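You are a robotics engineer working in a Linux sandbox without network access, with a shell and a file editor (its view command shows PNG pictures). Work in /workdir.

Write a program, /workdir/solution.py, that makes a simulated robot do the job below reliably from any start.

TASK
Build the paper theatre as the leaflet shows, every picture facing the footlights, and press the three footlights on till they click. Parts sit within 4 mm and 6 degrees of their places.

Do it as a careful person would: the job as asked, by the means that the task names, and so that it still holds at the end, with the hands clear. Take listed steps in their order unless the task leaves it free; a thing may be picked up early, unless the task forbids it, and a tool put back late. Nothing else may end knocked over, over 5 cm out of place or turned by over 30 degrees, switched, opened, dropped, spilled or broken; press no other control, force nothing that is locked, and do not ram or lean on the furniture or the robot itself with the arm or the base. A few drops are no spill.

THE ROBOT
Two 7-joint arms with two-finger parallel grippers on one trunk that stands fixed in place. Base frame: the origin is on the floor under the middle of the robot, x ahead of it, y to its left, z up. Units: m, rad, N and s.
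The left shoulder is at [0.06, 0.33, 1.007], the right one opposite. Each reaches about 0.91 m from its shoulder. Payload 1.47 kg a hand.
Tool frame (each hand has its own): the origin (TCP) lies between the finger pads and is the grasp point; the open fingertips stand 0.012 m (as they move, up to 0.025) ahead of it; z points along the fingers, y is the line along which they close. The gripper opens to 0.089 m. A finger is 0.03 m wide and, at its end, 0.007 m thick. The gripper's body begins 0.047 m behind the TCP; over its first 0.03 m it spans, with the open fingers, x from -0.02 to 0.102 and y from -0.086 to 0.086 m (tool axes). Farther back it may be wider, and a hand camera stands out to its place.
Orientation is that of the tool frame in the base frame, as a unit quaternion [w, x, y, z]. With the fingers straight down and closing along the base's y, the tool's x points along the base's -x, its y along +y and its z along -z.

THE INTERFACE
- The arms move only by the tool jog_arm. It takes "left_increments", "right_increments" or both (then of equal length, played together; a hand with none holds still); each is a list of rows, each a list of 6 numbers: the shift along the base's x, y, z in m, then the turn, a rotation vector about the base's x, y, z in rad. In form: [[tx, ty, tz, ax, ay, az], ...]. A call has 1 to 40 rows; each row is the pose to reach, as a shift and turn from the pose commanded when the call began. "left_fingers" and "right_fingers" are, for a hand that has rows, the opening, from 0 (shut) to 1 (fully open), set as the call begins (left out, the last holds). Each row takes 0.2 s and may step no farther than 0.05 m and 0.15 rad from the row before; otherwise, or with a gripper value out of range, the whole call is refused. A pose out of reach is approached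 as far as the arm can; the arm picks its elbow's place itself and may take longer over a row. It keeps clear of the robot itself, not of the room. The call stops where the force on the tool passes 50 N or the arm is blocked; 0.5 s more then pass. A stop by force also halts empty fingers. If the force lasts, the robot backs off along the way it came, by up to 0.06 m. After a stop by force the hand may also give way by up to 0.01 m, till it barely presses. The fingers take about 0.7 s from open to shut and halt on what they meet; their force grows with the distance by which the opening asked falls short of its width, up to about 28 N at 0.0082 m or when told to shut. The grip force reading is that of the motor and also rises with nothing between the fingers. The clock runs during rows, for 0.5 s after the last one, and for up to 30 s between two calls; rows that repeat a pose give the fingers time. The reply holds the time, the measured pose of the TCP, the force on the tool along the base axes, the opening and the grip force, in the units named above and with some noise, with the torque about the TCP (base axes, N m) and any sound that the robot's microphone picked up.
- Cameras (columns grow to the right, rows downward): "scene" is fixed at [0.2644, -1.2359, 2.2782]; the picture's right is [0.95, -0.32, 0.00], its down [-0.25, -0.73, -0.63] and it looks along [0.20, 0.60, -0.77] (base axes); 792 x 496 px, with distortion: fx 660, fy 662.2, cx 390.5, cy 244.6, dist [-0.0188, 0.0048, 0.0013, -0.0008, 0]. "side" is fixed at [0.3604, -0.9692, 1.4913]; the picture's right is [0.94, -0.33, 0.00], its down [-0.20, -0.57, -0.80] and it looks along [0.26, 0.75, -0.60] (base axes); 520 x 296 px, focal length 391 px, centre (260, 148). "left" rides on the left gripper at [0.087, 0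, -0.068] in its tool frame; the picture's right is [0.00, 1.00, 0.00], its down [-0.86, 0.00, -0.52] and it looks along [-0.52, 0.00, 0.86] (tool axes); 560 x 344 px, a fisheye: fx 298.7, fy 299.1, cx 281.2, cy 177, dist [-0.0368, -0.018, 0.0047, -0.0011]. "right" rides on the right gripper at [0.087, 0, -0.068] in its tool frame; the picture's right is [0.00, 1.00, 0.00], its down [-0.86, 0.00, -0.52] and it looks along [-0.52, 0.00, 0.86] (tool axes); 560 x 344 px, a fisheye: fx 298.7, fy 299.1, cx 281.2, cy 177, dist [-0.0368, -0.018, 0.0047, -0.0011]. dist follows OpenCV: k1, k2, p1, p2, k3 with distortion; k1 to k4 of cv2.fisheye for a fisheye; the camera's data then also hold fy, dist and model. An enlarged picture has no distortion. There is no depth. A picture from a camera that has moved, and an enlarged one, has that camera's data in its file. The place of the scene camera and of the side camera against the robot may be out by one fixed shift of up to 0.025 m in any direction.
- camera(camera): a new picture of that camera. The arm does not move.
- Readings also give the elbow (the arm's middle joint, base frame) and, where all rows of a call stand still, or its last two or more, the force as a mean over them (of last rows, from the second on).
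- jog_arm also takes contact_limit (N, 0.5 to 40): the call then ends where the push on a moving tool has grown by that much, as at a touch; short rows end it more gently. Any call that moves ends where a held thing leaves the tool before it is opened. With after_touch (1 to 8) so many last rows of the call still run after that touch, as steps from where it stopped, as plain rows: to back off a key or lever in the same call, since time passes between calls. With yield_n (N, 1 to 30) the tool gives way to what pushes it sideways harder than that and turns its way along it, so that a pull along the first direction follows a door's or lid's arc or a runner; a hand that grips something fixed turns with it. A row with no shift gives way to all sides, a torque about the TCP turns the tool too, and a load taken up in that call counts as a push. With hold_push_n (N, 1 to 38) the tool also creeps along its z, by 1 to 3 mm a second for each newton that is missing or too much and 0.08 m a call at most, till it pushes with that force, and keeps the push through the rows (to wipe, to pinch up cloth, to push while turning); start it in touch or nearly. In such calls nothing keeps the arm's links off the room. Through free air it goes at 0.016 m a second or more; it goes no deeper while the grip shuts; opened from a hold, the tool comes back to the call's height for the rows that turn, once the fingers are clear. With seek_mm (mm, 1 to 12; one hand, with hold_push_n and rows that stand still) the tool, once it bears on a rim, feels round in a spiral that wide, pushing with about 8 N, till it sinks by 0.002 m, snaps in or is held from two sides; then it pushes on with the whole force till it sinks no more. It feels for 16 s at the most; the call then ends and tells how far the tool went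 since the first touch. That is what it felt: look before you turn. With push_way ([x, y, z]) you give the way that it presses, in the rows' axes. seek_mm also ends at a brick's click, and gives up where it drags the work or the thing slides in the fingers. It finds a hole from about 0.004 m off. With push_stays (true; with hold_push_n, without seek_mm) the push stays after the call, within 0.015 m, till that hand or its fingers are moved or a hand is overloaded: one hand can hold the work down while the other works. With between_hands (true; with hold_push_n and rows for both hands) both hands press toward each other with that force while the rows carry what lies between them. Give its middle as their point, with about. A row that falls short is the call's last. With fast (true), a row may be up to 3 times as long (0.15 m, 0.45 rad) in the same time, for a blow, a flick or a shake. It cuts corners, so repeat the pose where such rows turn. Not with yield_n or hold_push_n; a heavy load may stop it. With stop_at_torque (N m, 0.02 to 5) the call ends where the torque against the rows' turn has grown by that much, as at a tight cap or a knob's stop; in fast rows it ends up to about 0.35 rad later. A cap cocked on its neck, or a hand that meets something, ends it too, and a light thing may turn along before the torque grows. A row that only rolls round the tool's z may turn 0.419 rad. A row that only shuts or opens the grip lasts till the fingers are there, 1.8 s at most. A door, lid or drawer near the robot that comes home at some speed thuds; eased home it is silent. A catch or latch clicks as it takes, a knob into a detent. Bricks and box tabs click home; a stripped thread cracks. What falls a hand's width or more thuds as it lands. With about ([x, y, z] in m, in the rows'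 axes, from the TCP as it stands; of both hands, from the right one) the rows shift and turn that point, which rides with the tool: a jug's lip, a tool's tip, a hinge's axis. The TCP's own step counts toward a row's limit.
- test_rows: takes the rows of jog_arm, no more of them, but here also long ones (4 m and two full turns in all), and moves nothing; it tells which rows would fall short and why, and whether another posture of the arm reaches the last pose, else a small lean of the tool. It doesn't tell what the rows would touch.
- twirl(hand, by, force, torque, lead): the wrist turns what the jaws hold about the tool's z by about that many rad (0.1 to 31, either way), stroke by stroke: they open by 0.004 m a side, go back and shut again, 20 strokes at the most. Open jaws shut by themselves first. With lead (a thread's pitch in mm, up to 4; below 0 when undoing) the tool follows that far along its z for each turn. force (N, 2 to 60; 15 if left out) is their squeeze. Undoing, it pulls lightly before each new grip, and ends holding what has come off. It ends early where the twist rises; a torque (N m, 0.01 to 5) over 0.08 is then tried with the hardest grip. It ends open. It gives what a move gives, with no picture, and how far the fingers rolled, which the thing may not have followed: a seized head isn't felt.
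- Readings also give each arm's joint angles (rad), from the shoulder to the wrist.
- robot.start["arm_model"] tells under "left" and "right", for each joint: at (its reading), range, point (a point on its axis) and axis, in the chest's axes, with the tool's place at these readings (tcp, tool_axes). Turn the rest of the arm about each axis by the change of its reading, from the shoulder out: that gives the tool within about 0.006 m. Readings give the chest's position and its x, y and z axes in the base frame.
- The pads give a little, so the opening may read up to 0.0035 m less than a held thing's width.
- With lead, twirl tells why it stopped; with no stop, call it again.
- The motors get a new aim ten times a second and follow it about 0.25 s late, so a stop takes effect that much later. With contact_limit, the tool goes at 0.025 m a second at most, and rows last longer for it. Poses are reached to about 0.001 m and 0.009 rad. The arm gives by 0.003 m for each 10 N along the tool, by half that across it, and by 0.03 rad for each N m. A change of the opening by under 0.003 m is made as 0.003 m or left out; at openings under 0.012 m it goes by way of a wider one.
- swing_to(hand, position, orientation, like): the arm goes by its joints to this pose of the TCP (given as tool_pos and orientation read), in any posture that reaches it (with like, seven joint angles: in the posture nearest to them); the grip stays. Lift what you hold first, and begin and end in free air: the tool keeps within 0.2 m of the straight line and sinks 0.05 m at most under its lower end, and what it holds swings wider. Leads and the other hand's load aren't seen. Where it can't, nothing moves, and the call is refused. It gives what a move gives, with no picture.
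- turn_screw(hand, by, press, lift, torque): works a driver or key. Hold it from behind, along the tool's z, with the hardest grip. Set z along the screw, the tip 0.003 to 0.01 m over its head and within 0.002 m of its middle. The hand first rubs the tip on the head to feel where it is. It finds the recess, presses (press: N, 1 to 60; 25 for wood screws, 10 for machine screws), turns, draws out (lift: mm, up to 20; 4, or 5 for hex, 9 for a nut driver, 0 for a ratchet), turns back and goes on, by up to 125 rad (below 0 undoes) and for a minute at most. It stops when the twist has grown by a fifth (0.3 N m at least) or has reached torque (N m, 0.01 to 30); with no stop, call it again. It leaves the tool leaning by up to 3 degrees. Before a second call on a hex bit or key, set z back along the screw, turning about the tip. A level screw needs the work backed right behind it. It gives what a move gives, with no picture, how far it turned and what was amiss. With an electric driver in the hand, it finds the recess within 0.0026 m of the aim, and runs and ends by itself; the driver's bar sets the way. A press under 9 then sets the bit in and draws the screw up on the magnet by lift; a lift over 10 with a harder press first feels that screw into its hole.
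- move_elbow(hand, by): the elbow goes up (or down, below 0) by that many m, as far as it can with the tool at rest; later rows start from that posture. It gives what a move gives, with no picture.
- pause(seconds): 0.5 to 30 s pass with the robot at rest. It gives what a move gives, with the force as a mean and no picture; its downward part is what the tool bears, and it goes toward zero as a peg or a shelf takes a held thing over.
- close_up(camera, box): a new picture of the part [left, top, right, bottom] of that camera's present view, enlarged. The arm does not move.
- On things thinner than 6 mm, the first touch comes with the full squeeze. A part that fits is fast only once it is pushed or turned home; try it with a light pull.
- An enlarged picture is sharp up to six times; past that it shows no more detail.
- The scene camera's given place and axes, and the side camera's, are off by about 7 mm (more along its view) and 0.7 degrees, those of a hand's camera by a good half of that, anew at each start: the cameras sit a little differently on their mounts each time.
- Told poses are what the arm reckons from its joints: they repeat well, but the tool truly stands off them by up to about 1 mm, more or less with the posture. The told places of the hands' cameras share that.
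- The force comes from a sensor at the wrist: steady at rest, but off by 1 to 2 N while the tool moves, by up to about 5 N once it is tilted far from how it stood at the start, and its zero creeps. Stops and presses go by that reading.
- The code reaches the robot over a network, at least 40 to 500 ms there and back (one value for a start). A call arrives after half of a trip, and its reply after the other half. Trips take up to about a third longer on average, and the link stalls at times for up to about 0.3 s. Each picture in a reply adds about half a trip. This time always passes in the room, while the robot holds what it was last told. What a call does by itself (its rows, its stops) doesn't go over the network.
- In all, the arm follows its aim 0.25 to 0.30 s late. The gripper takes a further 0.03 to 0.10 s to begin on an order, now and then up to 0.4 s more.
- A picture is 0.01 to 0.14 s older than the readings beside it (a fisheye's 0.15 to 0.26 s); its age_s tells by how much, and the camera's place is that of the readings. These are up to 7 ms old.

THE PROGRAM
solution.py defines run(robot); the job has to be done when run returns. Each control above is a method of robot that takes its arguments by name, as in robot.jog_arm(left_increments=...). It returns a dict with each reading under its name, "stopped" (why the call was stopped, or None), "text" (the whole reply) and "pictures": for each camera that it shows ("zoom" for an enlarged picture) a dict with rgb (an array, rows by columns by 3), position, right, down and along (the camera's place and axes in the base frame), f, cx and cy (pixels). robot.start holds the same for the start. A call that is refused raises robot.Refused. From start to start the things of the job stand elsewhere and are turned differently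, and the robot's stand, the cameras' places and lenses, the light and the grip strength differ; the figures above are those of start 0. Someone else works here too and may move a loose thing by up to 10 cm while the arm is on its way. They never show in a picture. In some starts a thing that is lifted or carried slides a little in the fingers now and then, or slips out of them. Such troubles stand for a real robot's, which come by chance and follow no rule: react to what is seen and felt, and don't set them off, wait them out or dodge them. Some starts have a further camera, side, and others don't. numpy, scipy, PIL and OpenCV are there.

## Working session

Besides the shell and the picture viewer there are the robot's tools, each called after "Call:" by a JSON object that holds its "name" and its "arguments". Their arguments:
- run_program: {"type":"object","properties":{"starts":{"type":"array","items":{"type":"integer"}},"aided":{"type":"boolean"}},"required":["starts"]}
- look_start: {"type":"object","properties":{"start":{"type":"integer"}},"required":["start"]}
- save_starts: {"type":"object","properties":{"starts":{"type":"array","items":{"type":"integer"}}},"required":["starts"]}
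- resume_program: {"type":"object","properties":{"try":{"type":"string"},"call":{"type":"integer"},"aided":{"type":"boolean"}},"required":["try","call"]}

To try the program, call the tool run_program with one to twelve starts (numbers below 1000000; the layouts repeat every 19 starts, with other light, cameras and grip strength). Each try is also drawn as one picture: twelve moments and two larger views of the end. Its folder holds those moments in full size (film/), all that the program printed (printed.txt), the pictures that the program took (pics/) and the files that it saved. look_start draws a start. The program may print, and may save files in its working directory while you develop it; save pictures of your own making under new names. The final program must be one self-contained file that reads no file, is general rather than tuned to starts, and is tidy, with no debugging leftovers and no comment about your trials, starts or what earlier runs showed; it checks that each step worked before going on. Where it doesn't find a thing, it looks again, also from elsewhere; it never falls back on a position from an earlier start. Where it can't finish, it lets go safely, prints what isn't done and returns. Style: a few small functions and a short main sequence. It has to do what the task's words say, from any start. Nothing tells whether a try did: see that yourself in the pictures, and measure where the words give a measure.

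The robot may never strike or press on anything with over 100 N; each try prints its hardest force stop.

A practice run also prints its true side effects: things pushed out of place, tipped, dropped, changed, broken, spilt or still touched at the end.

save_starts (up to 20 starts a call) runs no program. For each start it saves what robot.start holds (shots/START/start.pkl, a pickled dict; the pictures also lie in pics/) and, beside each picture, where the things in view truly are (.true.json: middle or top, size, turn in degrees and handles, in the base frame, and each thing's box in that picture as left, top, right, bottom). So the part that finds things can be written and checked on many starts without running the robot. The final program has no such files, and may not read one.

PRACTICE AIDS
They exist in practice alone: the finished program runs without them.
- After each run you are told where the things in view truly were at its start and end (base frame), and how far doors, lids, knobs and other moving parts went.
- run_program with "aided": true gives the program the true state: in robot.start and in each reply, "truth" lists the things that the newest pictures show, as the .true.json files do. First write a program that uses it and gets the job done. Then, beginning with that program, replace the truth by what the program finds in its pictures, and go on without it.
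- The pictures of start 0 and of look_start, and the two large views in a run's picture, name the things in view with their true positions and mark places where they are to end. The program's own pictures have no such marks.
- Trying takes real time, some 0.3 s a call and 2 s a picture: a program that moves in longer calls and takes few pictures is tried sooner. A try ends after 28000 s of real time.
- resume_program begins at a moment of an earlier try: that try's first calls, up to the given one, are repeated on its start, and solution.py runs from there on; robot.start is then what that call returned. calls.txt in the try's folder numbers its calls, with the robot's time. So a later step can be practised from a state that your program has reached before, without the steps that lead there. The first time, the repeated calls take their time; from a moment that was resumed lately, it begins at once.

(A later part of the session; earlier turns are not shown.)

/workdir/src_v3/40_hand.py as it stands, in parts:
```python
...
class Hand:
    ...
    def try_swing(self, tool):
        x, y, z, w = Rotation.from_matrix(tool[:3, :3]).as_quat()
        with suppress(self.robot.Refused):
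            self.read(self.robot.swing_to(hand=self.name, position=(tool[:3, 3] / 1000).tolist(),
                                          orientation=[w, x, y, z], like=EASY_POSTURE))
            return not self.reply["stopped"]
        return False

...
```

Call:
{"name": "run_program", "arguments": {"starts": [1,3,5,9,10,13], "aided": true}}

```text
start 1: the program ran to its end; ended at 2298 s after 877 calls; force stops 0; side effects: theatre deer on the floor; theatre pillar l on the floor; picture: runs/052_start1/film.png
truly, at the start (base frame, m): theatre stage middle [0.665, -0.128, 0.758], turned 88.0 degrees; night sky backdrop middle [0.768, 0.135, 0.814], turned -90.0 degrees; pine cut-out middle [0.71, 0.21, 0.81], turned -90.0 degrees; pine cut-out middle [0.788, -0.469, 0.81], turned -83.0 degrees; cottage cut-out middle [0.645, -0.336, 0.782], turned -83.0 degrees; left oak cut-out middle [0.781, -0.401, 0.809], turned -83.0 degrees; right oak cut-out middle [0.708, 0.063, 0.809], turned -90.0 degrees; deer cut-out middle [0.645, 0.136, 0.785], turned -90.0 degrees; fern cut-out middle [0.645, 0.21, 0.77], turned -90.0 degrees; fern cut-out middle [0.663, -0.475, 0.77], turned -83.0 degrees; fox cut-out middle [0.645, 0.06, 0.774], turned -90.0 degrees; toadstool cut-out middle [0.654, -0.405, 0.769], turned -83.0 degrees; hare cut-out middle [0.59, 0.21, 0.773], turned -90.0 degrees; left curtain pillar middle [0.708, 0.133, 0.819], turned -90.0 degrees; right curtain pillar middle [0.771, -0.317, 0.819], turned -83.0 degrees; star crest middle [0.59, 0.105, 0.768], turned -90.0 degrees
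truly, at the end (base frame, m): theatre stage middle [0.602, -0.133, 0.758], turned -87.0 degrees; night sky backdrop middle [0.67, -0.13, 0.825], turned -87.0 degrees; pine cut-out middle [0.642, -0.071, 0.821], turned -87.0 degrees; pine cut-out middle [0.647, -0.191, 0.821], turned -88.0 degrees; cottage cut-out middle [0.644, -0.127, 0.793], turned -87.0 degrees; left oak cut-out middle [0.615, -0.063, 0.82], turned -87.0 degrees; right oak cut-out middle [0.622, -0.202, 0.82], turned -87.0 degrees; deer cut-out middle [0.373, 0.403, 0.001], turned -139.0 degrees; fern cut-out middle [0.645, 0.211, 0.77], turned -90.0 degrees; fern cut-out middle [0.595, -0.194, 0.781], turned -87.0 degrees; fox cut-out middle [0.592, -0.12, 0.785], turned -87.0 degrees; toadstool cut-out middle [0.565, -0.097, 0.78], turned -87.0 degrees; hare cut-out middle [0.568, -0.165, 0.784], turned -87.0 degrees; left curtain pillar middle [0.403, -0.428, 0.001], turned 161.0 degrees; right curtain pillar middle [0.752, -0.318, 0.819], turned -83.0 degrees; star crest middle [0.59, 0.105, 0.768], turned -90.0 degrees
Trouble with the deer: dropped
Trouble with the deer: the deer is no longer in the fingers
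Trouble with the deer: the fingers missed the deer
Trouble with the left fern: dropped
Trouble with the left fern: no hand can get at the left fern
Trouble with the left fern: no hand can get at the left fern
Trouble with the left pillar: dropped
Trouble with the left pillar: the fingers missed the left pillar
Trouble with the left pillar: the fingers missed the left pillar
The theatre is built and its footlights are on.

start 3: the program ran to its end; ended at 1674 s after 649 calls; force stops 0; side effects: theatre oak r is still touched; picture: runs/052_start3/film.png
truly, at the start (base frame, m): theatre stage middle [0.662, -0.15, 0.758], turned -85.0 degrees; night sky backdrop middle [0.768, 0.135, 0.814], turned -90.0 degrees; pine cut-out middle [0.71, 0.21, 0.81], turned -90.0 degrees; pine cut-out middle [0.781, -0.502, 0.81], turned -85.0 degrees; cottage cut-out middle [0.644, -0.363, 0.782], turned -85.0 degrees; left oak cut-out middle [0.777, -0.434, 0.809], turned -85.0 degrees; right oak cut-out middle [0.708, 0.063, 0.809], turned -90.0 degrees; deer cut-out middle [0.645, 0.136, 0.785], turned -90.0 degrees; fern cut-out middle [0.645, 0.21, 0.77], turned -90.0 degrees; fern cut-out middle [0.655, -0.502, 0.77], turned -85.0 degrees; fox cut-out middle [0.645, 0.06, 0.774], turned -90.0 degrees; toadstool cut-out middle [0.65, -0.433, 0.769], turned -85.0 degrees; hare cut-out middle [0.59, 0.21, 0.773], turned -90.0 degrees; left curtain pillar middle [0.708, 0.133, 0.819], turned -90.0 degrees; right curtain pillar middle [0.77, -0.35, 0.819], turned -85.0 degrees; star crest middle [0.59, 0.105, 0.768], turned -90.0 degrees
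truly, at the end (base frame, m): theatre stage middle [0.588, -0.149, 0.758], turned -90.0 degrees; night sky backdrop middle [0.659, -0.148, 0.825], turned -90.0 degrees; pine cut-out middle [0.632, -0.088, 0.821], turned -90.0 degrees; pine cut-out middle [0.777, -0.489, 0.81], turned -79.0 degrees; cottage cut-out middle [0.629, -0.364, 0.782], turned -79.0 degrees; left oak cut-out middle [0.769, -0.422, 0.809], turned -79.0 degrees; right oak cut-out middle [0.645, -0.129, 1.06], turned -78.0 degrees; deer cut-out middle [0.604, -0.174, 0.796], turned -90.0 degrees; fern cut-out middle [0.645, 0.21, 0.77], turned -90.0 degrees; fern cut-out middle [0.653, -0.502, 0.77], turned -79.0 degrees; fox cut-out middle [0.645, 0.06, 0.774], turned -90.0 degrees; toadstool cut-out middle [0.64, -0.433, 0.769], turned -79.0 degrees; hare cut-out middle [0.59, 0.21, 0.773], turned -90.0 degrees; left curtain pillar middle [0.708, 0.133, 0.819], turned -90.0 degrees; right curtain pillar middle [0.749, -0.339, 0.819], turned -79.0 degrees; star crest middle [0.59, 0.105, 0.768], turned -90.0 degrees
Trouble with the cottage: stopped in row 5 (right hand): the held thing left the tool; the commanded pose is now the measured one
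Trouble with the cottage: no hand can get at the cottage
Trouble with the cottage: the fingers missed the cottage
Trouble with the right pine: stopped in row 5 (right hand): the held thing left the tool; the commanded pose is now the measured one
Trouble with the right pine: the fingers missed the right pine
Trouble with the right pine: the fingers missed the right pine
Trouble with the right oak: dropped
Trouble with the right oak: the left arm did not reach its aim
Trouble with the right oak: the left arm finds no way to its aim
Gave up: the left arm finds no way to its aim. Not put in: cottage, right pine, right oak, left oak, fox, left fern, right fern, toadstool, hare, left pillar, right pillar, beam, crest, left footlight, middle footlight, right footlight.

start 5: the program ran to its end; ended at 2435 s after 1016 calls; force stops 0; side effects: theatre beam is still touched; picture: runs/052_start5/film.png
truly, at the start (base frame, m): theatre stage middle [0.652, -0.066, 0.758], turned -6.0 degrees; night sky backdrop middle [0.768, 0.185, 0.814], turned -90.0 degrees; pine cut-out middle [0.71, 0.26, 0.81], turned -90.0 degrees; pine cut-out middle [0.77, -0.445, 0.81], turned -90.0 degrees; cottage cut-out middle [0.645, -0.295, 0.782], turned -90.0 degrees; left oak cut-out middle [0.772, -0.377, 0.809], turned -90.0 degrees; right oak cut-out middle [0.708, 0.113, 0.809], turned -90.0 degrees; deer cut-out middle [0.645, 0.186, 0.785], turned -90.0 degrees; fern cut-out middle [0.645, 0.26, 0.77], turned -90.0 degrees; fern cut-out middle [0.645, -0.435, 0.77], turned -90.0 degrees; fox cut-out middle [0.645, 0.11, 0.774], turned -90.0 degrees; toadstool cut-out middle [0.645, -0.365, 0.769], turned -90.0 degrees; hare cut-out middle [0.59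, 0.26, 0.773], turned -90.0 degrees; left curtain pillar middle [0.708, 0.183, 0.819], turned -90.0 degrees; right curtain pillar middle [0.772, -0.292, 0.819], turned -90.0 degrees; star crest middle [0.59, 0.155, 0.768], turned -90.0 degrees
truly, at the end (base frame, m): theatre stage middle [0.589, -0.068, 0.758], turned -83.0 degrees; night sky backdrop middle [0.66, -0.059, 0.825], turned -83.0 degrees; pine cut-out middle [0.624, -0.004, 0.821], turned -83.0 degrees; pine cut-out middle [0.638, -0.123, 0.821], turned -83.0 degrees; cottage cut-out middle [0.63, -0.059, 0.793], turned -83.0 degrees; left oak cut-out middle [0.654, -0.058, 0.794], turned -17.0 degrees; right oak cut-out middle [0.613, -0.136, 0.82], turned -83.0 degrees; deer cut-out middle [0.608, -0.091, 0.796], turned -83.0 degrees; fern cut-out middle [0.573, -0.01, 0.781], turned -83.0 degrees; fern cut-out middle [0.586, -0.129, 0.781], turned -83.0 degrees; fox cut-out middle [0.578, -0.056, 0.785], turned -83.0 degrees; toadstool cut-out middle [0.639, -0.365, 0.769], turned -90.0 degrees; hare cut-out middle [0.557, -0.102, 0.784], turned -83.0 degrees; left curtain pillar middle [0.543, 0.014, 0.83], turned -83.0 degrees; right curtain pillar middle [0.56, -0.159, 0.83], turned -83.0 degrees; star crest middle [0.59, 0.155, 0.768], turned -90.0 degrees
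Trouble with the left pine: dropped
Trouble with the left pine: the stage is not where it was
Trouble with the left oak: dropped
Trouble with the left oak: the left oak was not found
Trouble with the left oak: the left oak was not found
Trouble with the toadstool: dropped
Trouble with the toadstool: the fingers missed the toadstool
Trouble with the toadstool: the fingers missed the toadstool
Trouble with the beam: dropped
Trouble with the beam: the right arm finds no way to its aim
Trouble with the beam: the right arm finds no way to its aim
Gave up: the right arm finds no way to its aim. Not put in: left oak, toadstool, beam, crest, left footlight, middle footlight, right footlight.

start 9: the program ran to its end; ended at 1636 s after 781 calls; force stops 0; side effects: none; picture: runs/052_start9/film.png
truly, at the start (base frame, m): theatre stage middle [0.672, -0.048, 0.758], turned -86.0 degrees; night sky backdrop middle [0.773, 0.226, 0.814], turned -93.0 degrees; pine cut-out middle [0.719, 0.304, 0.81], turned -93.0 degrees; pine cut-out middle [0.783, -0.392, 0.81], turned -80.0 degrees; cottage cut-out middle [0.634, -0.266, 0.782], turned -80.0 degrees; left oak cut-out middle [0.773, -0.325, 0.809], turned -80.0 degrees; right oak cut-out middle [0.71, 0.156, 0.809], turned -93.0 degrees; deer cut-out middle [0.65, 0.233, 0.785], turned -93.0 degrees; fern cut-out middle [0.654, 0.307, 0.77], turned -93.0 degrees; fern cut-out middle [0.658, -0.404, 0.77], turned -80.0 degrees; fox cut-out middle [0.646, 0.157, 0.774], turned -93.0 degrees; toadstool cut-out middle [0.646, -0.335, 0.769], turned -80.0 degrees; hare cut-out middle [0.599, 0.31, 0.773], turned -93.0 degrees; left curtain pillar middle [0.713, 0.227, 0.819], turned -93.0 degrees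; right curtain pillar middle [0.758, -0.241, 0.819], turned -80.0 degrees; star crest middle [0.594, 0.205, 0.768], turned -93.0 degrees
truly, at the end (base frame, m): theatre stage middle [0.598, -0.057, 0.758], turned -92.0 degrees; night sky backdrop middle [0.667, -0.059, 0.825], turned -92.0 degrees; pine cut-out middle [0.642, 0.002, 0.821], turned -92.0 degrees; pine cut-out middle [0.637, -0.119, 0.821], turned -92.0 degrees; cottage cut-out middle [0.64, -0.053, 0.793], turned -92.0 degrees; left oak cut-out middle [0.616, 0.012, 0.82], turned -92.0 degrees; right oak cut-out middle [0.611, -0.127, 0.82], turned -92.0 degrees; deer cut-out middle [0.612, -0.083, 0.796], turned -92.0 degrees; fern cut-out middle [0.59, 0.004, 0.781], turned -92.0 degrees; fern cut-out middle [0.585, -0.117, 0.781], turned -92.0 degrees; fox cut-out middle [0.588, -0.043, 0.785], turned -92.0 degrees; toadstool cut-out middle [0.563, -0.017, 0.78], turned -92.0 degrees; hare cut-out middle [0.561, -0.086, 0.784], turned -92.0 degrees; left curtain pillar middle [0.565, 0.031, 0.83], turned -92.0 degrees; right curtain pillar middle [0.558, -0.142, 0.83], turned -92.0 degrees; star crest middle [0.562, -0.055, 0.923], turned -92.0 degrees
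Trouble with the left pine: dropped
Trouble with the left oak: dropped
Trouble with the toadstool: dropped
Trouble with the beam: dropped
The theatre is built and its footlights are on.

start 10: the program ran to its end; ended at 2782 s after 1016 calls; force stops 0; side effects: none; picture: runs/052_start10/film.png
truly, at the start (base frame, m): theatre stage middle [0.62, -0.203, 0.758], turned -3.0 degrees; night sky backdrop middle [0.718, 0.085, 0.814], turned -90.0 degrees; pine cut-out middle [0.66, 0.16, 0.81], turned -90.0 degrees; pine cut-out middle [0.716, -0.573, 0.81], turned -99.0 degrees; cottage cut-out middle [0.615, -0.407, 0.782], turned -99.0 degrees; left oak cut-out middle [0.728, -0.507, 0.809], turned -99.0 degrees; right oak cut-out middle [0.658, 0.013, 0.809], turned -90.0 degrees; deer cut-out middle [0.595, 0.086, 0.785], turned -90.0 degrees; fern cut-out middle [0.595, 0.16, 0.77], turned -90.0 degrees; fern cut-out middle [0.594, -0.545, 0.77], turned -99.0 degrees; fox cut-out middle [0.595, 0.01, 0.774], turned -90.0 degrees; toadstool cut-out middle [0.604, -0.476, 0.769], turned -99.0 degrees; hare cut-out middle [0.54, 0.16, 0.773], turned -90.0 degrees; left curtain pillar middle [0.658, 0.083, 0.819], turned -90.0 degrees; right curtain pillar middle [0.741, -0.423, 0.819], turned -99.0 degrees; star crest middle [0.54, 0.055, 0.768], turned -90.0 degrees
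truly, at the end (base frame, m): theatre stage middle [0.538, -0.193, 0.758], turned -87.0 degrees; night sky backdrop middle [0.606, -0.19, 0.825], turned -87.0 degrees; pine cut-out middle [0.622, 0.164, 0.76], turned -152.0 degrees; pine cut-out middle [0.583, -0.251, 0.821], turned -87.0 degrees; cottage cut-out middle [0.579, -0.186, 0.793], turned -87.0 degrees; left oak cut-out middle [0.737, -0.51, 0.809], turned -108.0 degrees; right oak cut-out middle [0.557, -0.262, 0.82], turned -87.0 degrees; deer cut-out middle [0.555, -0.217, 0.796], turned -87.0 degrees; fern cut-out middle [0.525, -0.133, 0.781], turned -87.0 degrees; fern cut-out middle [0.531, -0.254, 0.781], turned -87.0 degrees; fox cut-out middle [0.527, -0.18, 0.785], turned -87.0 degrees; toadstool cut-out middle [0.618, -0.46, 0.769], turned -109.0 degrees; hare cut-out middle [0.503, -0.225, 0.784], turned -87.0 degrees; left curtain pillar middle [0.498, -0.108, 0.83], turned -87.0 degrees; right curtain pillar middle [0.506, -0.281, 0.83], turned -87.0 degrees; star crest middle [0.54, 0.055, 0.768], turned -90.0 degrees
Trouble with the left pine: dropped
Trouble with the left pine: no hand can get at the left pine
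Trouble with the left pine: no hand can get at the left pine
Trouble with the left oak: dropped
Trouble with the left oak: the fingers missed the left oak
Trouble with the left oak: the fingers missed the left oak
Trouble with the toadstool: stopped in row 5 (right hand): the held thing left the tool; the commanded pose is now the measured one
Trouble with the toadstool: the fingers missed the toadstool
Trouble with the toadstool: the fingers missed the toadstool
Trouble with the left pillar: stopped in row 4 (left hand): the held thing left the tool; the commanded pose is now the measured one
Trouble with the beam: stopped in row 5 (right hand): the held thing left the tool; the commanded pose is now the measured one
Trouble with the beam: the beam was not found
Trouble with the beam: the beam was not found
The theatre is built and its footlights are on.

start 13: the program ran to its end; ended at 2119 s after 910 calls; force stops 0; side effects: theatre pillar l is still touched; picture: runs/052_start13/film.png
truly, at the start (base frame, m): theatre stage middle [0.603, -0.222, 0.758], turned 9.0 degrees; night sky backdrop middle [0.718, 0.085, 0.814], turned -90.0 degrees; pine cut-out middle [0.66, 0.16, 0.81], turned -90.0 degrees; pine cut-out middle [0.731, -0.55, 0.81], turned -86.0 degrees; cottage cut-out middle [0.596, -0.408, 0.782], turned -86.0 degrees; left oak cut-out middle [0.728, -0.482, 0.809], turned -86.0 degrees; right oak cut-out middle [0.658, 0.012, 0.809], turned -90.0 degrees; deer cut-out middle [0.595, 0.086, 0.785], turned -90.0 degrees; fern cut-out middle [0.595, 0.16, 0.77], turned -90.0 degrees; fern cut-out middle [0.606, -0.548, 0.77], turned -86.0 degrees; fox cut-out middle [0.595, 0.01, 0.774], turned -90.0 degrees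; toadstool cut-out middle [0.601, -0.478, 0.769], turned -86.0 degrees; hare cut-out middle [0.54, 0.16, 0.773], turned -90.0 degrees; left curtain pillar middle [0.658, 0.083, 0.819], turned -90.0 degrees; right curtain pillar middle [0.723, -0.397, 0.819], turned -86.0 degrees; star crest middle [0.54, 0.055, 0.768], turned -90.0 degrees
truly, at the end (base frame, m): theatre stage middle [0.542, -0.19, 0.758], turned -87.0 degrees; night sky backdrop middle [0.61, -0.187, 0.825], turned -88.0 degrees; pine cut-out middle [0.582, -0.128, 0.821], turned -87.0 degrees; pine cut-out middle [0.587, -0.248, 0.821], turned -87.0 degrees; cottage cut-out middle [0.584, -0.183, 0.793], turned -88.0 degrees; left oak cut-out middle [0.555, -0.12, 0.82], turned -88.0 degrees; right oak cut-out middle [0.561, -0.259, 0.82], turned -88.0 degrees; deer cut-out middle [0.595, 0.086, 0.785], turned -90.0 degrees; fern cut-out middle [0.595, 0.16, 0.77], turned -90.0 degrees; fern cut-out middle [0.535, -0.25, 0.781], turned -87.0 degrees; fox cut-out middle [0.531, -0.176, 0.785], turned -87.0 degrees; toadstool cut-out middle [0.505, -0.153, 0.78], turned -88.0 degrees; hare cut-out middle [0.508, -0.222, 0.784], turned -87.0 degrees; left curtain pillar middle [0.554, 0.017, 1.091], turned -75.0 degrees; right curtain pillar middle [0.723, -0.397, 0.819], turned -86.0 degrees; star crest middle [0.54, 0.055, 0.768], turned -90.0 degrees
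Trouble with the deer: dropped
Trouble with the deer: the fingers missed the deer
Trouble with the deer: the fingers missed the deer
Trouble with the left fern: dropped
Trouble with the left fern: no hand can get at the left fern
Trouble with the left fern: no hand can get at the left fern
Trouble with the left pillar: dropped
Trouble with the left pillar: the fingers missed the left pillar
Trouble with the left pillar: the hands cannot meet
Gave up: the right arm finds no way to its aim. Not put in: deer, left fern, left pillar, right pillar, beam, crest, left footlight, middle footlight, right footlight.
```

```bash
cd /workdir; python3 tab.py 52 | sed -E 's/! over (left|right) [^!]*//g; s/! met \[[^]]*\]/m/g; s/seek ([-0-9.]+) \[([0-9]+)[^]]*\]/seek \1 v\2/g' | cut -c1-900
```

```text
--- 1 (L1)
  right pine 158: GRIP 0.2,0.4,2.7 H 0.87 -0.5,0.0,-3.5 r0.0
  deer 178: <heard: thud> ! drop 189 [-103 33 174] ! T:dropped ! seek 0.62 v47 [647 -5 770 -94 32 -35] ! take left [-21 -24 -16 -50 18 -75] 28 down -0.4 ! T:the deer is no longer in the fingers <heard: thud> ! seek 0.51 v56 [720 87 846 85 61 -88] ! seek 0.43 v62 [ 704 30 861 -105 -82 -55] ! seek 0.41 v68 [701 27 857 -95 -69 -69] ! seek 0.34 v74 [ 648 -127 834 124 119 -24] ! take left [-33 -12 64 84 106 74] 27 down -0.82 ! T:the fingers missed the deer ! GAVE UP the deer could not be put in
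  right oak 361: H 0.54 1.5,0.0,0.0 r-0.6
  left fern 422: <heard: thud> ! drop 433 [-342 60 139] ! T:dropped ! seek 0.28 v96 [553 482 743 -64 -65 66] ! seek 0.25 v102 [851 324 746 -73 -13 31] ! seek 0.51 v108 [635 -60 806 64 74 -41] ! seek 0.0 v114 [640 -58 808 50 65 -78] ! T:no hand can get at the left fern ! seek 0.43 v123 [ 644 -100 810 -63 -44 -86] ! seek 0.25 v129 [850 323 747 -75 -16 30] ! seek 0.48 v135 [ 624 -203 820 -85 -42 -100] ! seek 0.46 v141 [ 636 -66 802 4 31 -105] ! T:no hand can get at the left fern ! GAVE UP the left fern could not be put in
  left pillar 673: <heard: thud> ! drop 684 [-113 -19 174] ! T:dropped <heard: thud, thud> ! seek 0.43 v163 [519 -66 789 60 88 -78] ! seek 0.34 v169 [ 630 -48 867 -33 -117 4] ! seek 0.4 v175 [ 531 -75 768 11 120 -122] ! seek 0.33 v181 [ 645 -214 772 -70 30 47] ! take left [-27 0 55 110 0 143] 3 down -0.94 ! T:the fingers missed the left pillar ! seek 0.43 v190 [510 -82 793 65 84 -68] ! seek 0.28 v196 [ 600 -56 884 -128 -91 5] ! seek 0.37 v202 [ 614 -65 860 -18 -116 -48] ! seek 0.31 v208 [ 641 -211 795 -89 38 38] ! take left [-24 0 50 127 0 127] 3 down -0.98 ! T:the fingers missed the left pillar ! GAVE UP the left pillar could not be put in ! The theatre is built and its footlights are on. real 4564 cpu 1459
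--- 10 (L10)
  left pine 121: <heard: thud> ! drop 132 [-306 125 175] ! T:dropped ! seek 0.64 v35 [ 646 119 761 24 -111 -109] ! T:no hand can get at the left pine ! seek 0.64 v44 [ 646 119 760 25 -111 -110] ! T:no hand can get at the left pine ! GAVE UP the left pine could not be put in
  left oak 255: <heard: thud> ! drop 266 [321 174 171] ! T:dropped ! seek 0.4 v66 [ 787 -568 756 18 -37 -158] ! seek 0.59 v72 [ 749 -517 764 4 -17 -100] ! take right [ 0 0 121 0 180 0] 3 down -0.97 ! T:the fingers missed the left oak ! seek 0.44 v81 [ 744 -530 766 4 -24 -117] ! seek 0.57 v87 [ 748 -522 765 8 -21 -111] ! take right [ 0 0 121 0 180 0] 3 down -0.95 ! T:the fingers missed the left oak ! GAVE UP the left oak could not be put in
  left fern 399: i5 i6 i6 i0
  right fern 425: H 0.82 2.6,0.0,-5.3 r-6.6
  toadstool 451: <stopped in row 5 (right hand): the held thing left the tool; the commanded pose is now the measured one> ! T:stopped in row 5 (right hand): the held thing left the tool; the commanded pose is now the measured one ! seek 0.52 v112 [ 736 -391 776 -80 -53 60] ! seek 0.51 v118 [ 736 -391 776 -81 -53 59] ! seek 0.46 v124 [ 523 -253 789 -71 -48 -119] ! seek 0.44 v130 [ 534 -275 779 -108 -43 -118] ! take right [ -0 -21 10 -101 101 42] 31 down -0.71 ! T:the fingers missed the toadstool ! seek 0.48 v139 [ 691 -533 780 -91 -54 51] ! seek 0.5 v145 [ 736 -391 776 -77 -55 61] ! seek 0.47 v151 [ 525 -259 789 -77 -53 -113] ! seek 0.44 v157 [ 533 -274 780 -111 -44 -118] ! take right [ -0 -21 10 -101 101 42] 31 down -0.71 ! T:the fingers missed the toadstool ! GAVE UP the toadstool could not be put in
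  hare 687: i12 i11 i11 i1
  left pillar 715: <stopped in row 4 (left hand): the held thing left the tool; the commanded pose is now the measured one> ! T:stopped in row 4 (left hand): the held thing left the tool; the commanded pose is now the measured one ! seek 0.71 v171 [661 73 776 63 68 -74] ! take left [-24 0 50 127 0 127] 3 down -0.99 m m
  beam 816: <stopped in row 5 (right hand): the held thing left the tool; the commanded pose is now the measured one> ! T:stopped in row 5 (right hand): the held thing left the tool; the commanded pose is now the measured one ! seek 0.01 v194 [ 639 -521 777 -107 30 -13] ! seek 0.35 v200 [ 735 -498 768 -79 -54 54] ! seek 0.01 v206 [ 628 -212 818 -69 -75 68] ! seek 0.01 v212 [ 613 -209 821 -65 91 -16] ! T:the beam was not found ! seek 0.0 v221 [ 636 -536 792 -106 41 -5] ! seek 0.35 v227 [ 735 -499 768 -79 -55 54] ! seek 0.01 v233 [ 628 -213 819 -68 -75 68] ! seek 0.02 v239 [ 952 -281 763 -89 -113 45] ! T:the beam was not found ! GAVE UP the beam could not be put in ! The theatre is built and its footlights are on. real 6000 cpu 2434
--- 13 (L13)
  deer 163: <heard: thud> ! drop 174 [-275 64 136] ! T:dropped ! seek 0.42 v43 [ 660 10 881 -88 -135 -20] ! seek 0.4 v49 [651 -27 852 -93 -62 -69] <left hand out of reach, approached as far as the arm can: row 4 (row 4: the arm would meet the other arm;> ! seek 0.47 v55 [ 668 2 868 -125 -96 7] ! seek 0.35 v61 [ 590 -175 831 131 113 -24] ! take left [ -0 -13 -30 -18 18 89] 24 down -0.99 ! T:the fingers missed the deer ! seek 0.49 v70 [670 26 863 122 96 -59] ! seek 0.46 v76 [667 -6 826 -32 -45 -64] <left hand out of reach, approached as far as the arm can: row 4 (row 4: the arm would meet the other arm;> ! seek 0.43 v82 [ 656 -18 858 -109 -81 -45] ! seek 0.35 v88 [ 579 -197 843 -37 -159 -5] !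 take left [-23 -25 57 -95 58 -12] 28 down -0.3 ! T:the fingers missed the deer ! GAVE UP the deer could not be put in
  left fern 462: <heard: thud> ! drop 473 [-348 68 136] ! T:dropped ! seek 0.23 v110 [ 867 397 757 -19 -30 -106] ! seek 0.21 v116 [745 -0 758 -98 96 -48] <left hand out of reach, approached as far as the arm can: row 4 (row 4: the arm would meet the other arm;> ! seek 0.51 v122 [ 565 -123 823 37 74 -5] ! seek 0.41 v128 [ 579 -119 818 30 50 -105] ! T:no hand can get at the left fern ! seek 0.43 v137 [ 578 -118 811 57 63 -47] ! seek 0.24 v143 [795 273 742 -65 -8 52] <left hand out of reach, approached as far as the arm can: row 4 (row 4: the arm would meet the other arm;> ! seek 0.5 v149 [ 566 -123 823 38 75 -5] ! seek 0.42 v155 [ 579 -119 818 29 49 -106] ! T:no hand can get at the left fern ! GAVE UP the left fern could not be put in
  left pillar 711: <heard: thud> ! drop 722 [-145 10 174] ! T:dropped ! seek 0.71 v177 [605 -31 763 -46 108 -94] ! take left [ 10 -22 -15 6 -41 -92] 34 down -0.5 ! T:the fingers missed the left pillar ! seek 0.77 v186 [615 -34 763 -52 90 -67] ! take left [ 0 -22 -26 -18 -18 -89] 24 down -0.46 ! pivot 192 0.57 [-2.56, -1.22, 3.96, 0.03, 0.9, 3.47] m ! T:the hands cannot meet ! GAVE UP the left pillar could not be put in ! Gave up: the right arm finds no way to its aim Not put in: deer, left fern, left pillar, right pillar, beam, c real 4001 cpu 1008
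--- 3 (L3)
  cottage 95: <stopped in row 5 (right hand): the held thing left the tool; the commanded pose is now the measured one> ! T:stopped in row 5 (right hand): the held thing left the tool; the commanded pose is now the measured one ! seek 0.55 v31 [ 767 -376 855 -50 -64 -46] ! seek 0.42 v37 [ 670 -511 788 -84 92 -29] ! seek 0.43 v43 [ 755 -376 802 -136 54 -85] ! seek 0.42 v49 [ 731 -325 759 -62 -55 87] ! T:no hand can get at the cottage ! seek 0.47 v58 [ 610 -357 772 -10 27 -73] ! seek 0.42 v64 [ 669 -513 788 -84 92 -30] ! seek 0.41 v70 [ 756 -375 799 -133 56 -85] ! seek 0.43 v76 [ 731 -323 762 -60 -58 87] ! take right [ 4 0 66 0 180 0] 3 down -0.89 ! T:the fingers missed the cottage ! GAVE UP the cottage could not be put in
  right pine 307: <heard: thud | stopped in row 5 (right hand): the held thing left the tool; the commanded pose is now the > ! T:stopped in row 5 (right hand): the held thing left the tool; the commanded pose is now the measured one ! seek 0.34 v93 [ 919 -430 748 15 -39 154] ! seek 0.0 v99 [ 777 -488 760 1 1 -70] ! seek 0.0 v105 [629 -89 771 0 1 -89] ! seek 0.42 v111 [ 908 -227 741 -48 -75 73] ! take right [ 4 -20 58 -99 110 57] 38 down -0.82 ! T:the fingers missed the right pine ! seek 0.42 v120 [ 909 -225 743 -48 -81 71] ! seek 0.0 v126 [ 776 -488 760 0 1 -71] ! seek 0.37 v132 [ 649 -250 806 -67 -87 -82] ! seek 0.42 v138 [ 909 -227 742 -50 -78 71] ! take right [ 6 -18 43 -90 127 90] 63 down -0.84 ! T:the fingers missed the right pine ! GAVE UP the right pine could not be put in
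  right oak 569: <heard: thud> ! drop 580 [ -9 47 174] ! T:dropped ! seek 0.75 v152 [ 638 -139 785 -13 3 -92] ! take left [ 6 -28 56 -80 -96 -70] 18 down -0.51 ! T:the left arm did not reach its aim ! T:the left arm finds no way to its aim ! GAVE UP the right oak could not be put in ! Gave up: the left arm finds no way to its aim Not put in: cottage, right pine, right oak, left oak, fox, left  real 3656 cpu 1243
--- 5 (L5)
  backdrop 75: H 0.80 -0.0,0.0,-7.5 r-0.0
  left pine 117: <heard: thud> ! drop 128 [-152 73 174] ! T:dropped ! seek 0.71 v35 [730 74 763 99 21 18] ! take right [ -5 24 52 100 80 -13] 45 down -0.58 ! pivot 41 0.0 [1.57, 0.55, 0.79, 2.14, -90.85, -3.04] m m m own None ! T:the stage is not where it was H 0.85 7.5,0.0,0.8 r-6.6
  left oak 304: <heard: thud> ! drop 315 [ 76 62 174] ! T:dropped ! seek 0.34 v67 [ 760 -260 863 88 136 -31] ! seek 0.25 v73 [ 691 -240 802 41 95 -29] ! seek 0.32 v79 [ 762 -259 871 90 145 -32] ! seek 0.3 v85 [657 -74 856 -99 -92 44] ! T:the left oak was not found ! seek 0.34 v94 [ 760 -260 863 89 135 -31] ! seek 0.29 v100 [ 871 -332 746 9 63 -38] ! seek 0.36 v106 [ 538 93 744 -35 85 -129] ! seek 0.3 v112 [ 660 -84 852 -87 -101 36] ! T:the left oak was not found ! GAVE UP the left oak could not be put in
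  fox 488: i10 i10 i11 i0
  toadstool 555: <heard: thud> ! drop 566 [302 15 111] ! T:dropped ! seek 0.51 v134 [ 731 -263 778 -68 -77 69] ! seek 0.48 v140 [ 731 -337 779 -79 -70 70] ! seek 0.45 v146 [ 581 -135 789 -79 -52 -115] ! seek 0.47 v152 [655 -53 809 -55 -23 86] ! take right [ -0 -21 10 -101 101 42] 31 down -0.71 ! T:the fingers missed the toadstool ! seek 0.48 v161 [ 682 -400 790 -92 104 -33] ! seek 0.48 v167 [ 730 -334 779 -79 -70 68] ! seek 0.47 v173 [621 1 789 -85 86 -40] ! seek 0.47 v179 [654 -54 810 -62 -15 90] ! take right [ -0 -21 10 -101 101 42] 31 down -0.61 ! T:the fingers missed the toadstool ! GAVE UP the toadstool could not be put in
  hare 794: i11 i1
  beam 858: <heard: thud> ! drop 873 [ 27 -26 170] ! T:dropped ! seek 0.49 v203 [ 566 -100 770 -2 2 -83] ! seek -0.01 v209 [ 619 -405 783 -11 -83 122] ! seek 0.48 v215 [ 568 -100 770 4 -4 -83] ! seek -0.02 v221 [682 -71 811 -8 -72 64] ! take right [ 112 -0 30 -174 -0 47] 16 down -0.87 m m ! T:the right arm finds no way to its aim ! T:the right arm finds no way to its aim ! GAVE UP the beam could not be put in ! Gave up: the right arm finds no way to its aim Not put in: left oak, toadstool, beam, crest, left footlight, m real 5130 cpu 1754
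--- 9 (L9)
  left pine 116: <heard: thud> ! drop 127 [-365 89 150] ! T:dropped ! seek 0.67 v35 [682 346 762 12 134 111] ! take left [ -0 13 38 69 69 -69] 40 down -0.98 ! pivot 41 0.42 [-0.38, -1.05, 0.97, 0.01, -0.78, 0.68] m m
  left oak 269: ! drop 280 [261 172 112] ! T:dropped ! seek 0.44 v61 [ 790 -355 762 -8 -21 -85] ! seek 0.56 v67 [ 790 -345 762 -1 -19 -92] ! seek 0.34 v73 [664 -55 821 -93 -85 58] ! seek 0.25 v79 [695 -97 776 -52 -57 56] ! take right [ 0 0 121 0 180 0] 3 down -0.96 H 0.46 -15.9,0.0,2.2 r6.0 i12 i12 i12 i12 i12 i12 i12 i12 i12 H 0.76 -23.7,0.0,3.8 r12.6 i-0
  toadstool 476: <heard: thud> ! drop 487 [235 71 173] ! T:dropped ! seek 0.66 v109 [ 661 -326 775 88 59 -82] ! take right [-23 0 23 0 90 0] 3 down -1.0 m m
  beam 617: <heard: thud> ! drop 636 [247 140 160] ! T:dropped ! seek 0.53 v138 [ 727 -311 758 -1 1 -92] ! seek 0.52 v144 [ 727 -311 758 -1 1 -92] ! seek 0.01 v150 [666 -85 832 -63 70 -69] ! seek 0.01 v156 [ 941 -244 779 -59 -108 63] ! take right [ 0 0 30 0 180 0] 16 down -1.0 H 0.43 0.0,0.0,-0.5 r-0.0 PORTAL 0.3,0.3 r0.2 S 0.54 0.0,0.0,0.5 r0.0
  crest 747: PORTAL 0.2,0.3 r0.2 PORTAL 0.1,0.4 r0.2 ! The theatre is built and its footlights are on. real 3914 cpu 1209
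```

```bash
cd /workdir; for s in 3 10; do grep -B3 -E 'TEXT.*left the tool' runs/052_start$s/log.txt | sed 's/ q \[.*//; s/ e \[[^]]*\]//' | cut -c1-110; done; for s in 3 5 13; do echo == $s; grep -E 'REFUSED|swing|TEXT| hands_up|retrieve| take/' runs/052_start$s/log.txt | tail -n 34 | sed -E 's/ e \[[^]]*\]//; s/ F \[[^]]*\]//; s/try_swing\/swing\///; s/swing_to //' | cut -c1-190 | head -n 19; done
```

```text
GRIP cottage [-0.26, -0.49, -0.07, -0.24, 0.09, 0.04]
  #102 t251.8 r fingers/shut/grasp/pick n2 at [629.9, -367.5, 825.6] F [-0.3, -0.3, 0.9] gap 3.0 25.0
  #103 t253.6 r pick n5 at [629.9, -367.8, 843.3] F [-0.3, -0.3, 0.0] gap 0.0 21.2
     TEXT stopped in row 5 (right hand): the held thing left the tool; the commanded pose is now the measured 
--
  #320 t862.9 r fingers/shut/grasp/pick n2 at [776.4, -481.4, 872.6] F [-0.7, -0.4, 1.5] gap 3.0 25.0
  #321 t864.5 r pick n5 at [775.6, -481.2, 890.5] F [0.0, 0.1, 0.5] gap 3.0 24.9
  #322 t866.2 r pick n5 at [760.6, -478.7, 1057.4] F [-0.6, 0.3, 1.2] gap 0.0 21.8
     TEXT heard: thud | stopped in row 5 (right hand): the held thing left the tool; the commanded pose is now
GRIP toadstool [-0.35, -0.16, 0.02, -0.08, -0.04, -0.08]
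  #458 t1169.6 r fingers/shut/grasp/pick n2 at [615.9, -465.2, 803.6] F [0.0, -0.2, 0.4] gap 2.9 25.2
  #459 t1171.6 r pick n5 at [615.6, -465.3, 820.9] F [0.0, -0.1, 0.0] gap 0.0 22.0
     TEXT stopped in row 5 (right hand): the held thing left the tool; the commanded pose is now the measured 
--
  #722 t1928.8 l fingers/shut/grasp/pick n2 at [660.7, 95.5, 890.5] F [0.5, 0.7, 0.2] gap 2.9 25.1
  #723 t1930.7 l pick n5 at [660.3, 95.6, 908.5] F [0.6, 0.5, -0.1] gap 2.9 25.5
  #724 t1932.5 l pick n5 at [660.4, 96.1, 1056.3] F [0.6, 0.4, -0.2] gap 0.0 22.4
     TEXT stopped in row 4 (left hand): the held thing left the tool; the commanded pose is now the measured o
--
  #835 t2208.3 r fingers/shut/grasp/pick n2 at [680.0, -478.6, 789.8] F [-0.8, 0.2, 2.0] gap 16.0 28.2
  #836 t2210.3 r pick n5 at [679.6, -478.6, 802.7] F [-0.7, 0.2, -0.4] gap 16.0 28.1
  #837 t2212.0 r pick n5 at [679.5, -478.9, 966.3] F [-0.6, 0.3, -0.4] gap 0.0 22.8
     TEXT stopped in row 5 (right hand): the held thing left the tool; the commanded pose is now the measured 
== 3
  #617 t1641.8 l fingers/shut/take/<genexpr>/retrieve n2 at [625.2, -138.0, 841.9] gap 26.6 0.1 q [1.2, 1.1, -0.4, 1.3, 1.8, -0.4, -0.6] 
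  #618 t1643.2 l fingers/shut/take/<genexpr>/retrieve n2 at [625.2, -138.0, 841.9] gap 21.5 0.1 q [1.2, 1.1, -0.4, 1.3, 1.8, -0.4, -0.6] 
  #619 t1644.3 l fingers/shut/take/<genexpr>/retrieve n2 at [625.2, -138.0, 841.9] gap 25.5 0.0 q [1.2, 1.1, -0.4, 1.3, 1.8, -0.4, -0.6] 
  #620 t1645.6 l fingers/shut/take/<genexpr>/retrieve n2 at [625.2, -138.0, 841.9] gap 19.6 0.0 q [1.2, 1.1, -0.4, 1.3, 1.8, -0.4, -0.6] 
  #621 t1646.9 l fingers/shut/take/<genexpr>/retrieve n2 at [625.2, -138.0, 841.9] gap 23.7 0.0 q [1.2, 1.1, -0.4, 1.3, 1.8, -0.4, -0.6] 
  #622 t1648.4 l fingers/shut/take/<genexpr>/retrieve n2 at [625.2, -138.0, 841.9] gap 18.9 0.1 q [1.2, 1.1, -0.4, 1.3, 1.8, -0.4, -0.6] 
  #623 t1649.5 l fingers/shut/take/<genexpr>/retrieve n2 at [625.2, -138.0, 841.9] gap 22.9 0.0 q [1.2, 1.1, -0.4, 1.3, 1.8, -0.4, -0.6] 
  #624 t1650.8 l fingers/shut/take/<genexpr>/retrieve n2 at [625.2, -138.1, 842.0] gap 17.8 1.4 q [1.2, 1.1, -0.4, 1.3, 1.8, -0.4, -0.6] 
  #625 t1651.9 l fingers/shut/take/<genexpr>/retrieve n2 at [625.2, -138.1, 841.9] gap 21.1 0.0 q [1.2, 1.1, -0.4, 1.3, 1.8, -0.4, -0.6] 
  #626 t1653.2 l fingers/shut/take/<genexpr>/retrieve n2 at [625.2, -138.1, 842.0] gap 17.0 4.2 q [1.2, 1.1, -0.4, 1.3, 1.8, -0.4, -0.6] 
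  #627 t1655.7 l take/<genexpr>/retrieve n9 at [624.9, -137.9, 864.0] gap 17.0 4.5 q [1.2, 1.0, -0.3, 1.3, 1.8, -0.5, -0.7] 
  #628 t1660.0 l take/<genexpr>/retrieve n17 at [623.2, -137.5, 1068.8] gap 17.0 4.1 q [0.8, 1.0, 0.6, 0.5, 1.8, -1.0, -1.6] 
     TEXT left hand out of reach, approached as far as the arm can: row 16 (row 16: the arm is stretched; short by 0.014 m and 0.0 rad)
  #629 swing r park/hands_up/take_stock q [-0.1, -0.5, -0.2, 2.2, -0.1, 1.4, -2.2] 
  REFUSED hands_up/take_stock it found no way there; nothing moved
  REFUSED hands_up/take_stock it found no way there; nothing moved
  #630 t1662.8 l swing/hands_up/take_stock n4 at [623.1, -137.6, 1068.9] gap 17.0 4.0 q [0.8, 1.0, 0.6, 0.5, 1.8, -1.0, -1.6] 
  REFUSED hands_up/take_stock it found no way there; nothing moved
  REFUSED hands_up/take_stock it found no way there; nothing moved
== 5
  #980 swing r meet/hand_over/retrieve q [-0.1, 1.1, 0.2, 0.7, -1.7, -1.6, -0.7] 
  #981 t2404.6 r hand_over/retrieve n3 at [618.9, -39.7, 1108.3] gap 32.4 0.0 q [0.0, 1.1, 0.2, 0.7, -1.7, -1.5, -0.7] 
  #982 t2408.8 r hand_over/retrieve n17 at [619.6, -0.6, 1109.8] gap 32.4 0.1 q [0.1, 1.2, 0.2, 0.5, -1.7, -1.4, -0.6] 
  #983 t2410.3 r fingers/shut/hand_over/retrieve n2 at [619.5, -0.7, 1109.7] gap 15.9 27.8 q [0.1, 1.2, 0.2, 0.5, -1.7, -1.4, -0.6] 
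  #984 t2411.6 l fingers/hand_over/retrieve n2 at [590.4, 37.8, 1096.8] gap 27.3 0.0 q [-0.7, 0.5, 1.0, 1.9, 1.3, 1.1, -1.0] 
  #985 t2414.2 l hand_over/retrieve n9 at [589.2, 148.0, 1102.2] gap 27.3 0.1 q [-0.9, 0.4, 1.0, 1.9, 1.2, 1.4, -1.0] 
  #986 swing l park/hand_over/retrieve q [-0.1, -0.5, -0.2, 2.2, -0.1, 1.4, -2.2] 
  REFUSED retrieve it found no way there; nothing moved
  REFUSED retrieve it found no way there; nothing moved
  #987 t2419.7 r swing/retrieve n10 at [619.3, -1.6, 1109.7] gap 15.9 27.7 q [0.1, 1.2, 0.3, 0.5, -1.8, -1.4, -1.6] 
  REFUSED retrieve it found no way there; nothing moved
  REFUSED retrieve it found no way there; nothing moved
  #988 t2421.6 r swing/retrieve n4 at [619.3, -1.6, 1109.5] gap 15.9 27.6 q [0.1, 1.2, 0.3, 0.5, -1.8, -1.4, -1.6] 
  #989 swing l park/hands_up/take_stock q [-0.1, -0.5, -0.2, 2.2, -0.1, 1.4, -2.2] 
  REFUSED hands_up/take_stock it found no way there; nothing moved
  REFUSED hands_up/take_stock it found no way there; nothing moved
  #990 t2424.3 r swing/hands_up/take_stock n4 at [619.3, -1.6, 1109.4] gap 15.9 28.3 q [0.1, 1.2, 0.3, 0.5, -1.8, -1.4, -1.6] 
  REFUSED hands_up/take_stock it found no way there; nothing moved
  REFUSED hands_up/take_stock it found no way there; nothing moved
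== 13
  REFUSED meet/hand_over/retrieve it found no way there; nothing moved
  #850 t2099.3 r swing/meet/hand_over/retrieve n4 at [573.9, -2.0, 1106.0] gap 2.9 25.5 q [2.8, -0.6, -1.7, 1.5, 2.2, -0.8, -1.6] 
  REFUSED meet/hand_over/retrieve it found no way there; nothing moved
  REFUSED meet/hand_over/retrieve it found no way there; nothing moved
  #851 t2101.1 r swing/meet/hand_over/retrieve n4 at [573.9, -2.1, 1106.0] gap 2.9 25.1 q [2.8, -0.6, -1.7, 1.5, 2.2, -0.8, -1.6] 
  REFUSED meet/hand_over/retrieve it found no way there; nothing moved
  REFUSED meet/hand_over/retrieve it found no way there; nothing moved
  #852 t2102.9 r swing/meet/hand_over/retrieve n4 at [573.9, -2.0, 1106.0] gap 2.9 25.2 q [2.8, -0.6, -1.7, 1.5, 2.2, -0.8, -1.6] 
  REFUSED meet/hand_over/retrieve it found no way there; nothing moved
  REFUSED meet/hand_over/retrieve it found no way there; nothing moved
  #853 t2104.8 r swing/meet/hand_over/retrieve n4 at [574.0, -1.9, 1106.0] gap 2.9 25.4 q [2.8, -0.6, -1.7, 1.5, 2.2, -0.8, -1.6] 
  REFUSED meet/hand_over/retrieve it found no way there; nothing moved
  REFUSED meet/hand_over/retrieve it found no way there; nothing moved
  #854 t2106.6 r swing/meet/hand_over/retrieve n4 at [574.0, -1.9, 1106.1] gap 2.9 25.3 q [2.8, -0.6, -1.7, 1.5, 2.2, -0.8, -1.6] 
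  REFUSED meet/hand_over/retrieve it found no way there; nothing moved
  REFUSED meet/hand_over/retrieve it found no way there; nothing moved
  #855 t2108.4 r swing/meet/hand_over/retrieve n4 at [574.0, -1.9, 1106.1] gap 2.9 25.7 q [2.8, -0.6, -1.7, 1.5, 2.2, -0.8, -1.6] 
  REFUSED meet/hand_over/retrieve it found no way there; nothing moved
  REFUSED meet/hand_over/retrieve it found no way there; nothing moved
```

```bash
cd /workdir; ls; wc -l src/*; cat mk.sh; cat ed.py
```

```text
__pycache__
all.txt
both.sh
c1.py
c2.py
c3.py
c4.py
cal11.pkl
cases.py
design.py
dev.py
e.py
e28.py
ed.py
edrop.py
epush.py
faces.pkl
ik.py
lg.sh
mk.sh
p1.py
p2.py
p3.py
p4.py
p5.py
p6.py
p7.py
pics
runs
shapes.py
shots
solution.py
src
src_v1
src_v2
src_v3
start0
tab.py
v
x1.py
xlib.py
   83 src/10_head.py
  237 src/20_art.py
  127 src/30_see.py
  143 src/35_seek.py
  182 src/40_hand.py
   97 src/45_grips.py
  181 src/50_job.py
  233 src/60_cards.py
  221 src/70_recover.py
   64 src/80_main.py
   80 src/90_debug.py
   60 src/vis0.py
 1708 total
#!/bin/bash
# mk.sh [job file] : development build; "mk.sh final" leaves out the hooks
cd /workdir
if [ "$1" = final ]; then cat src/[1-8][0-9]_*.py > solution.py
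else cat src/[1-8][0-9]_*.py $1 src/90_debug.py > solution.py; fi
python3 -m py_compile solution.py && wc -l solution.py
def sub(f,*pairs):
    import glob
    f=glob.glob('/workdir/src/%s*'%f)[0]; s=open(f).read()
    for a,b in zip(pairs[::2],pairs[1::2]):
        assert a in s,a
        s=s.replace(a,b)
    open(f,'w').write(s)
def between(f,a,b,new):
    import glob
    f=glob.glob('/workdir/src/%s*'%f)[0]; s=open(f).read(); i=s.index(a); j=s.index(b,i) if b else len(s)
    open(f,'w').write(s[:i]+new+s[j:])
```

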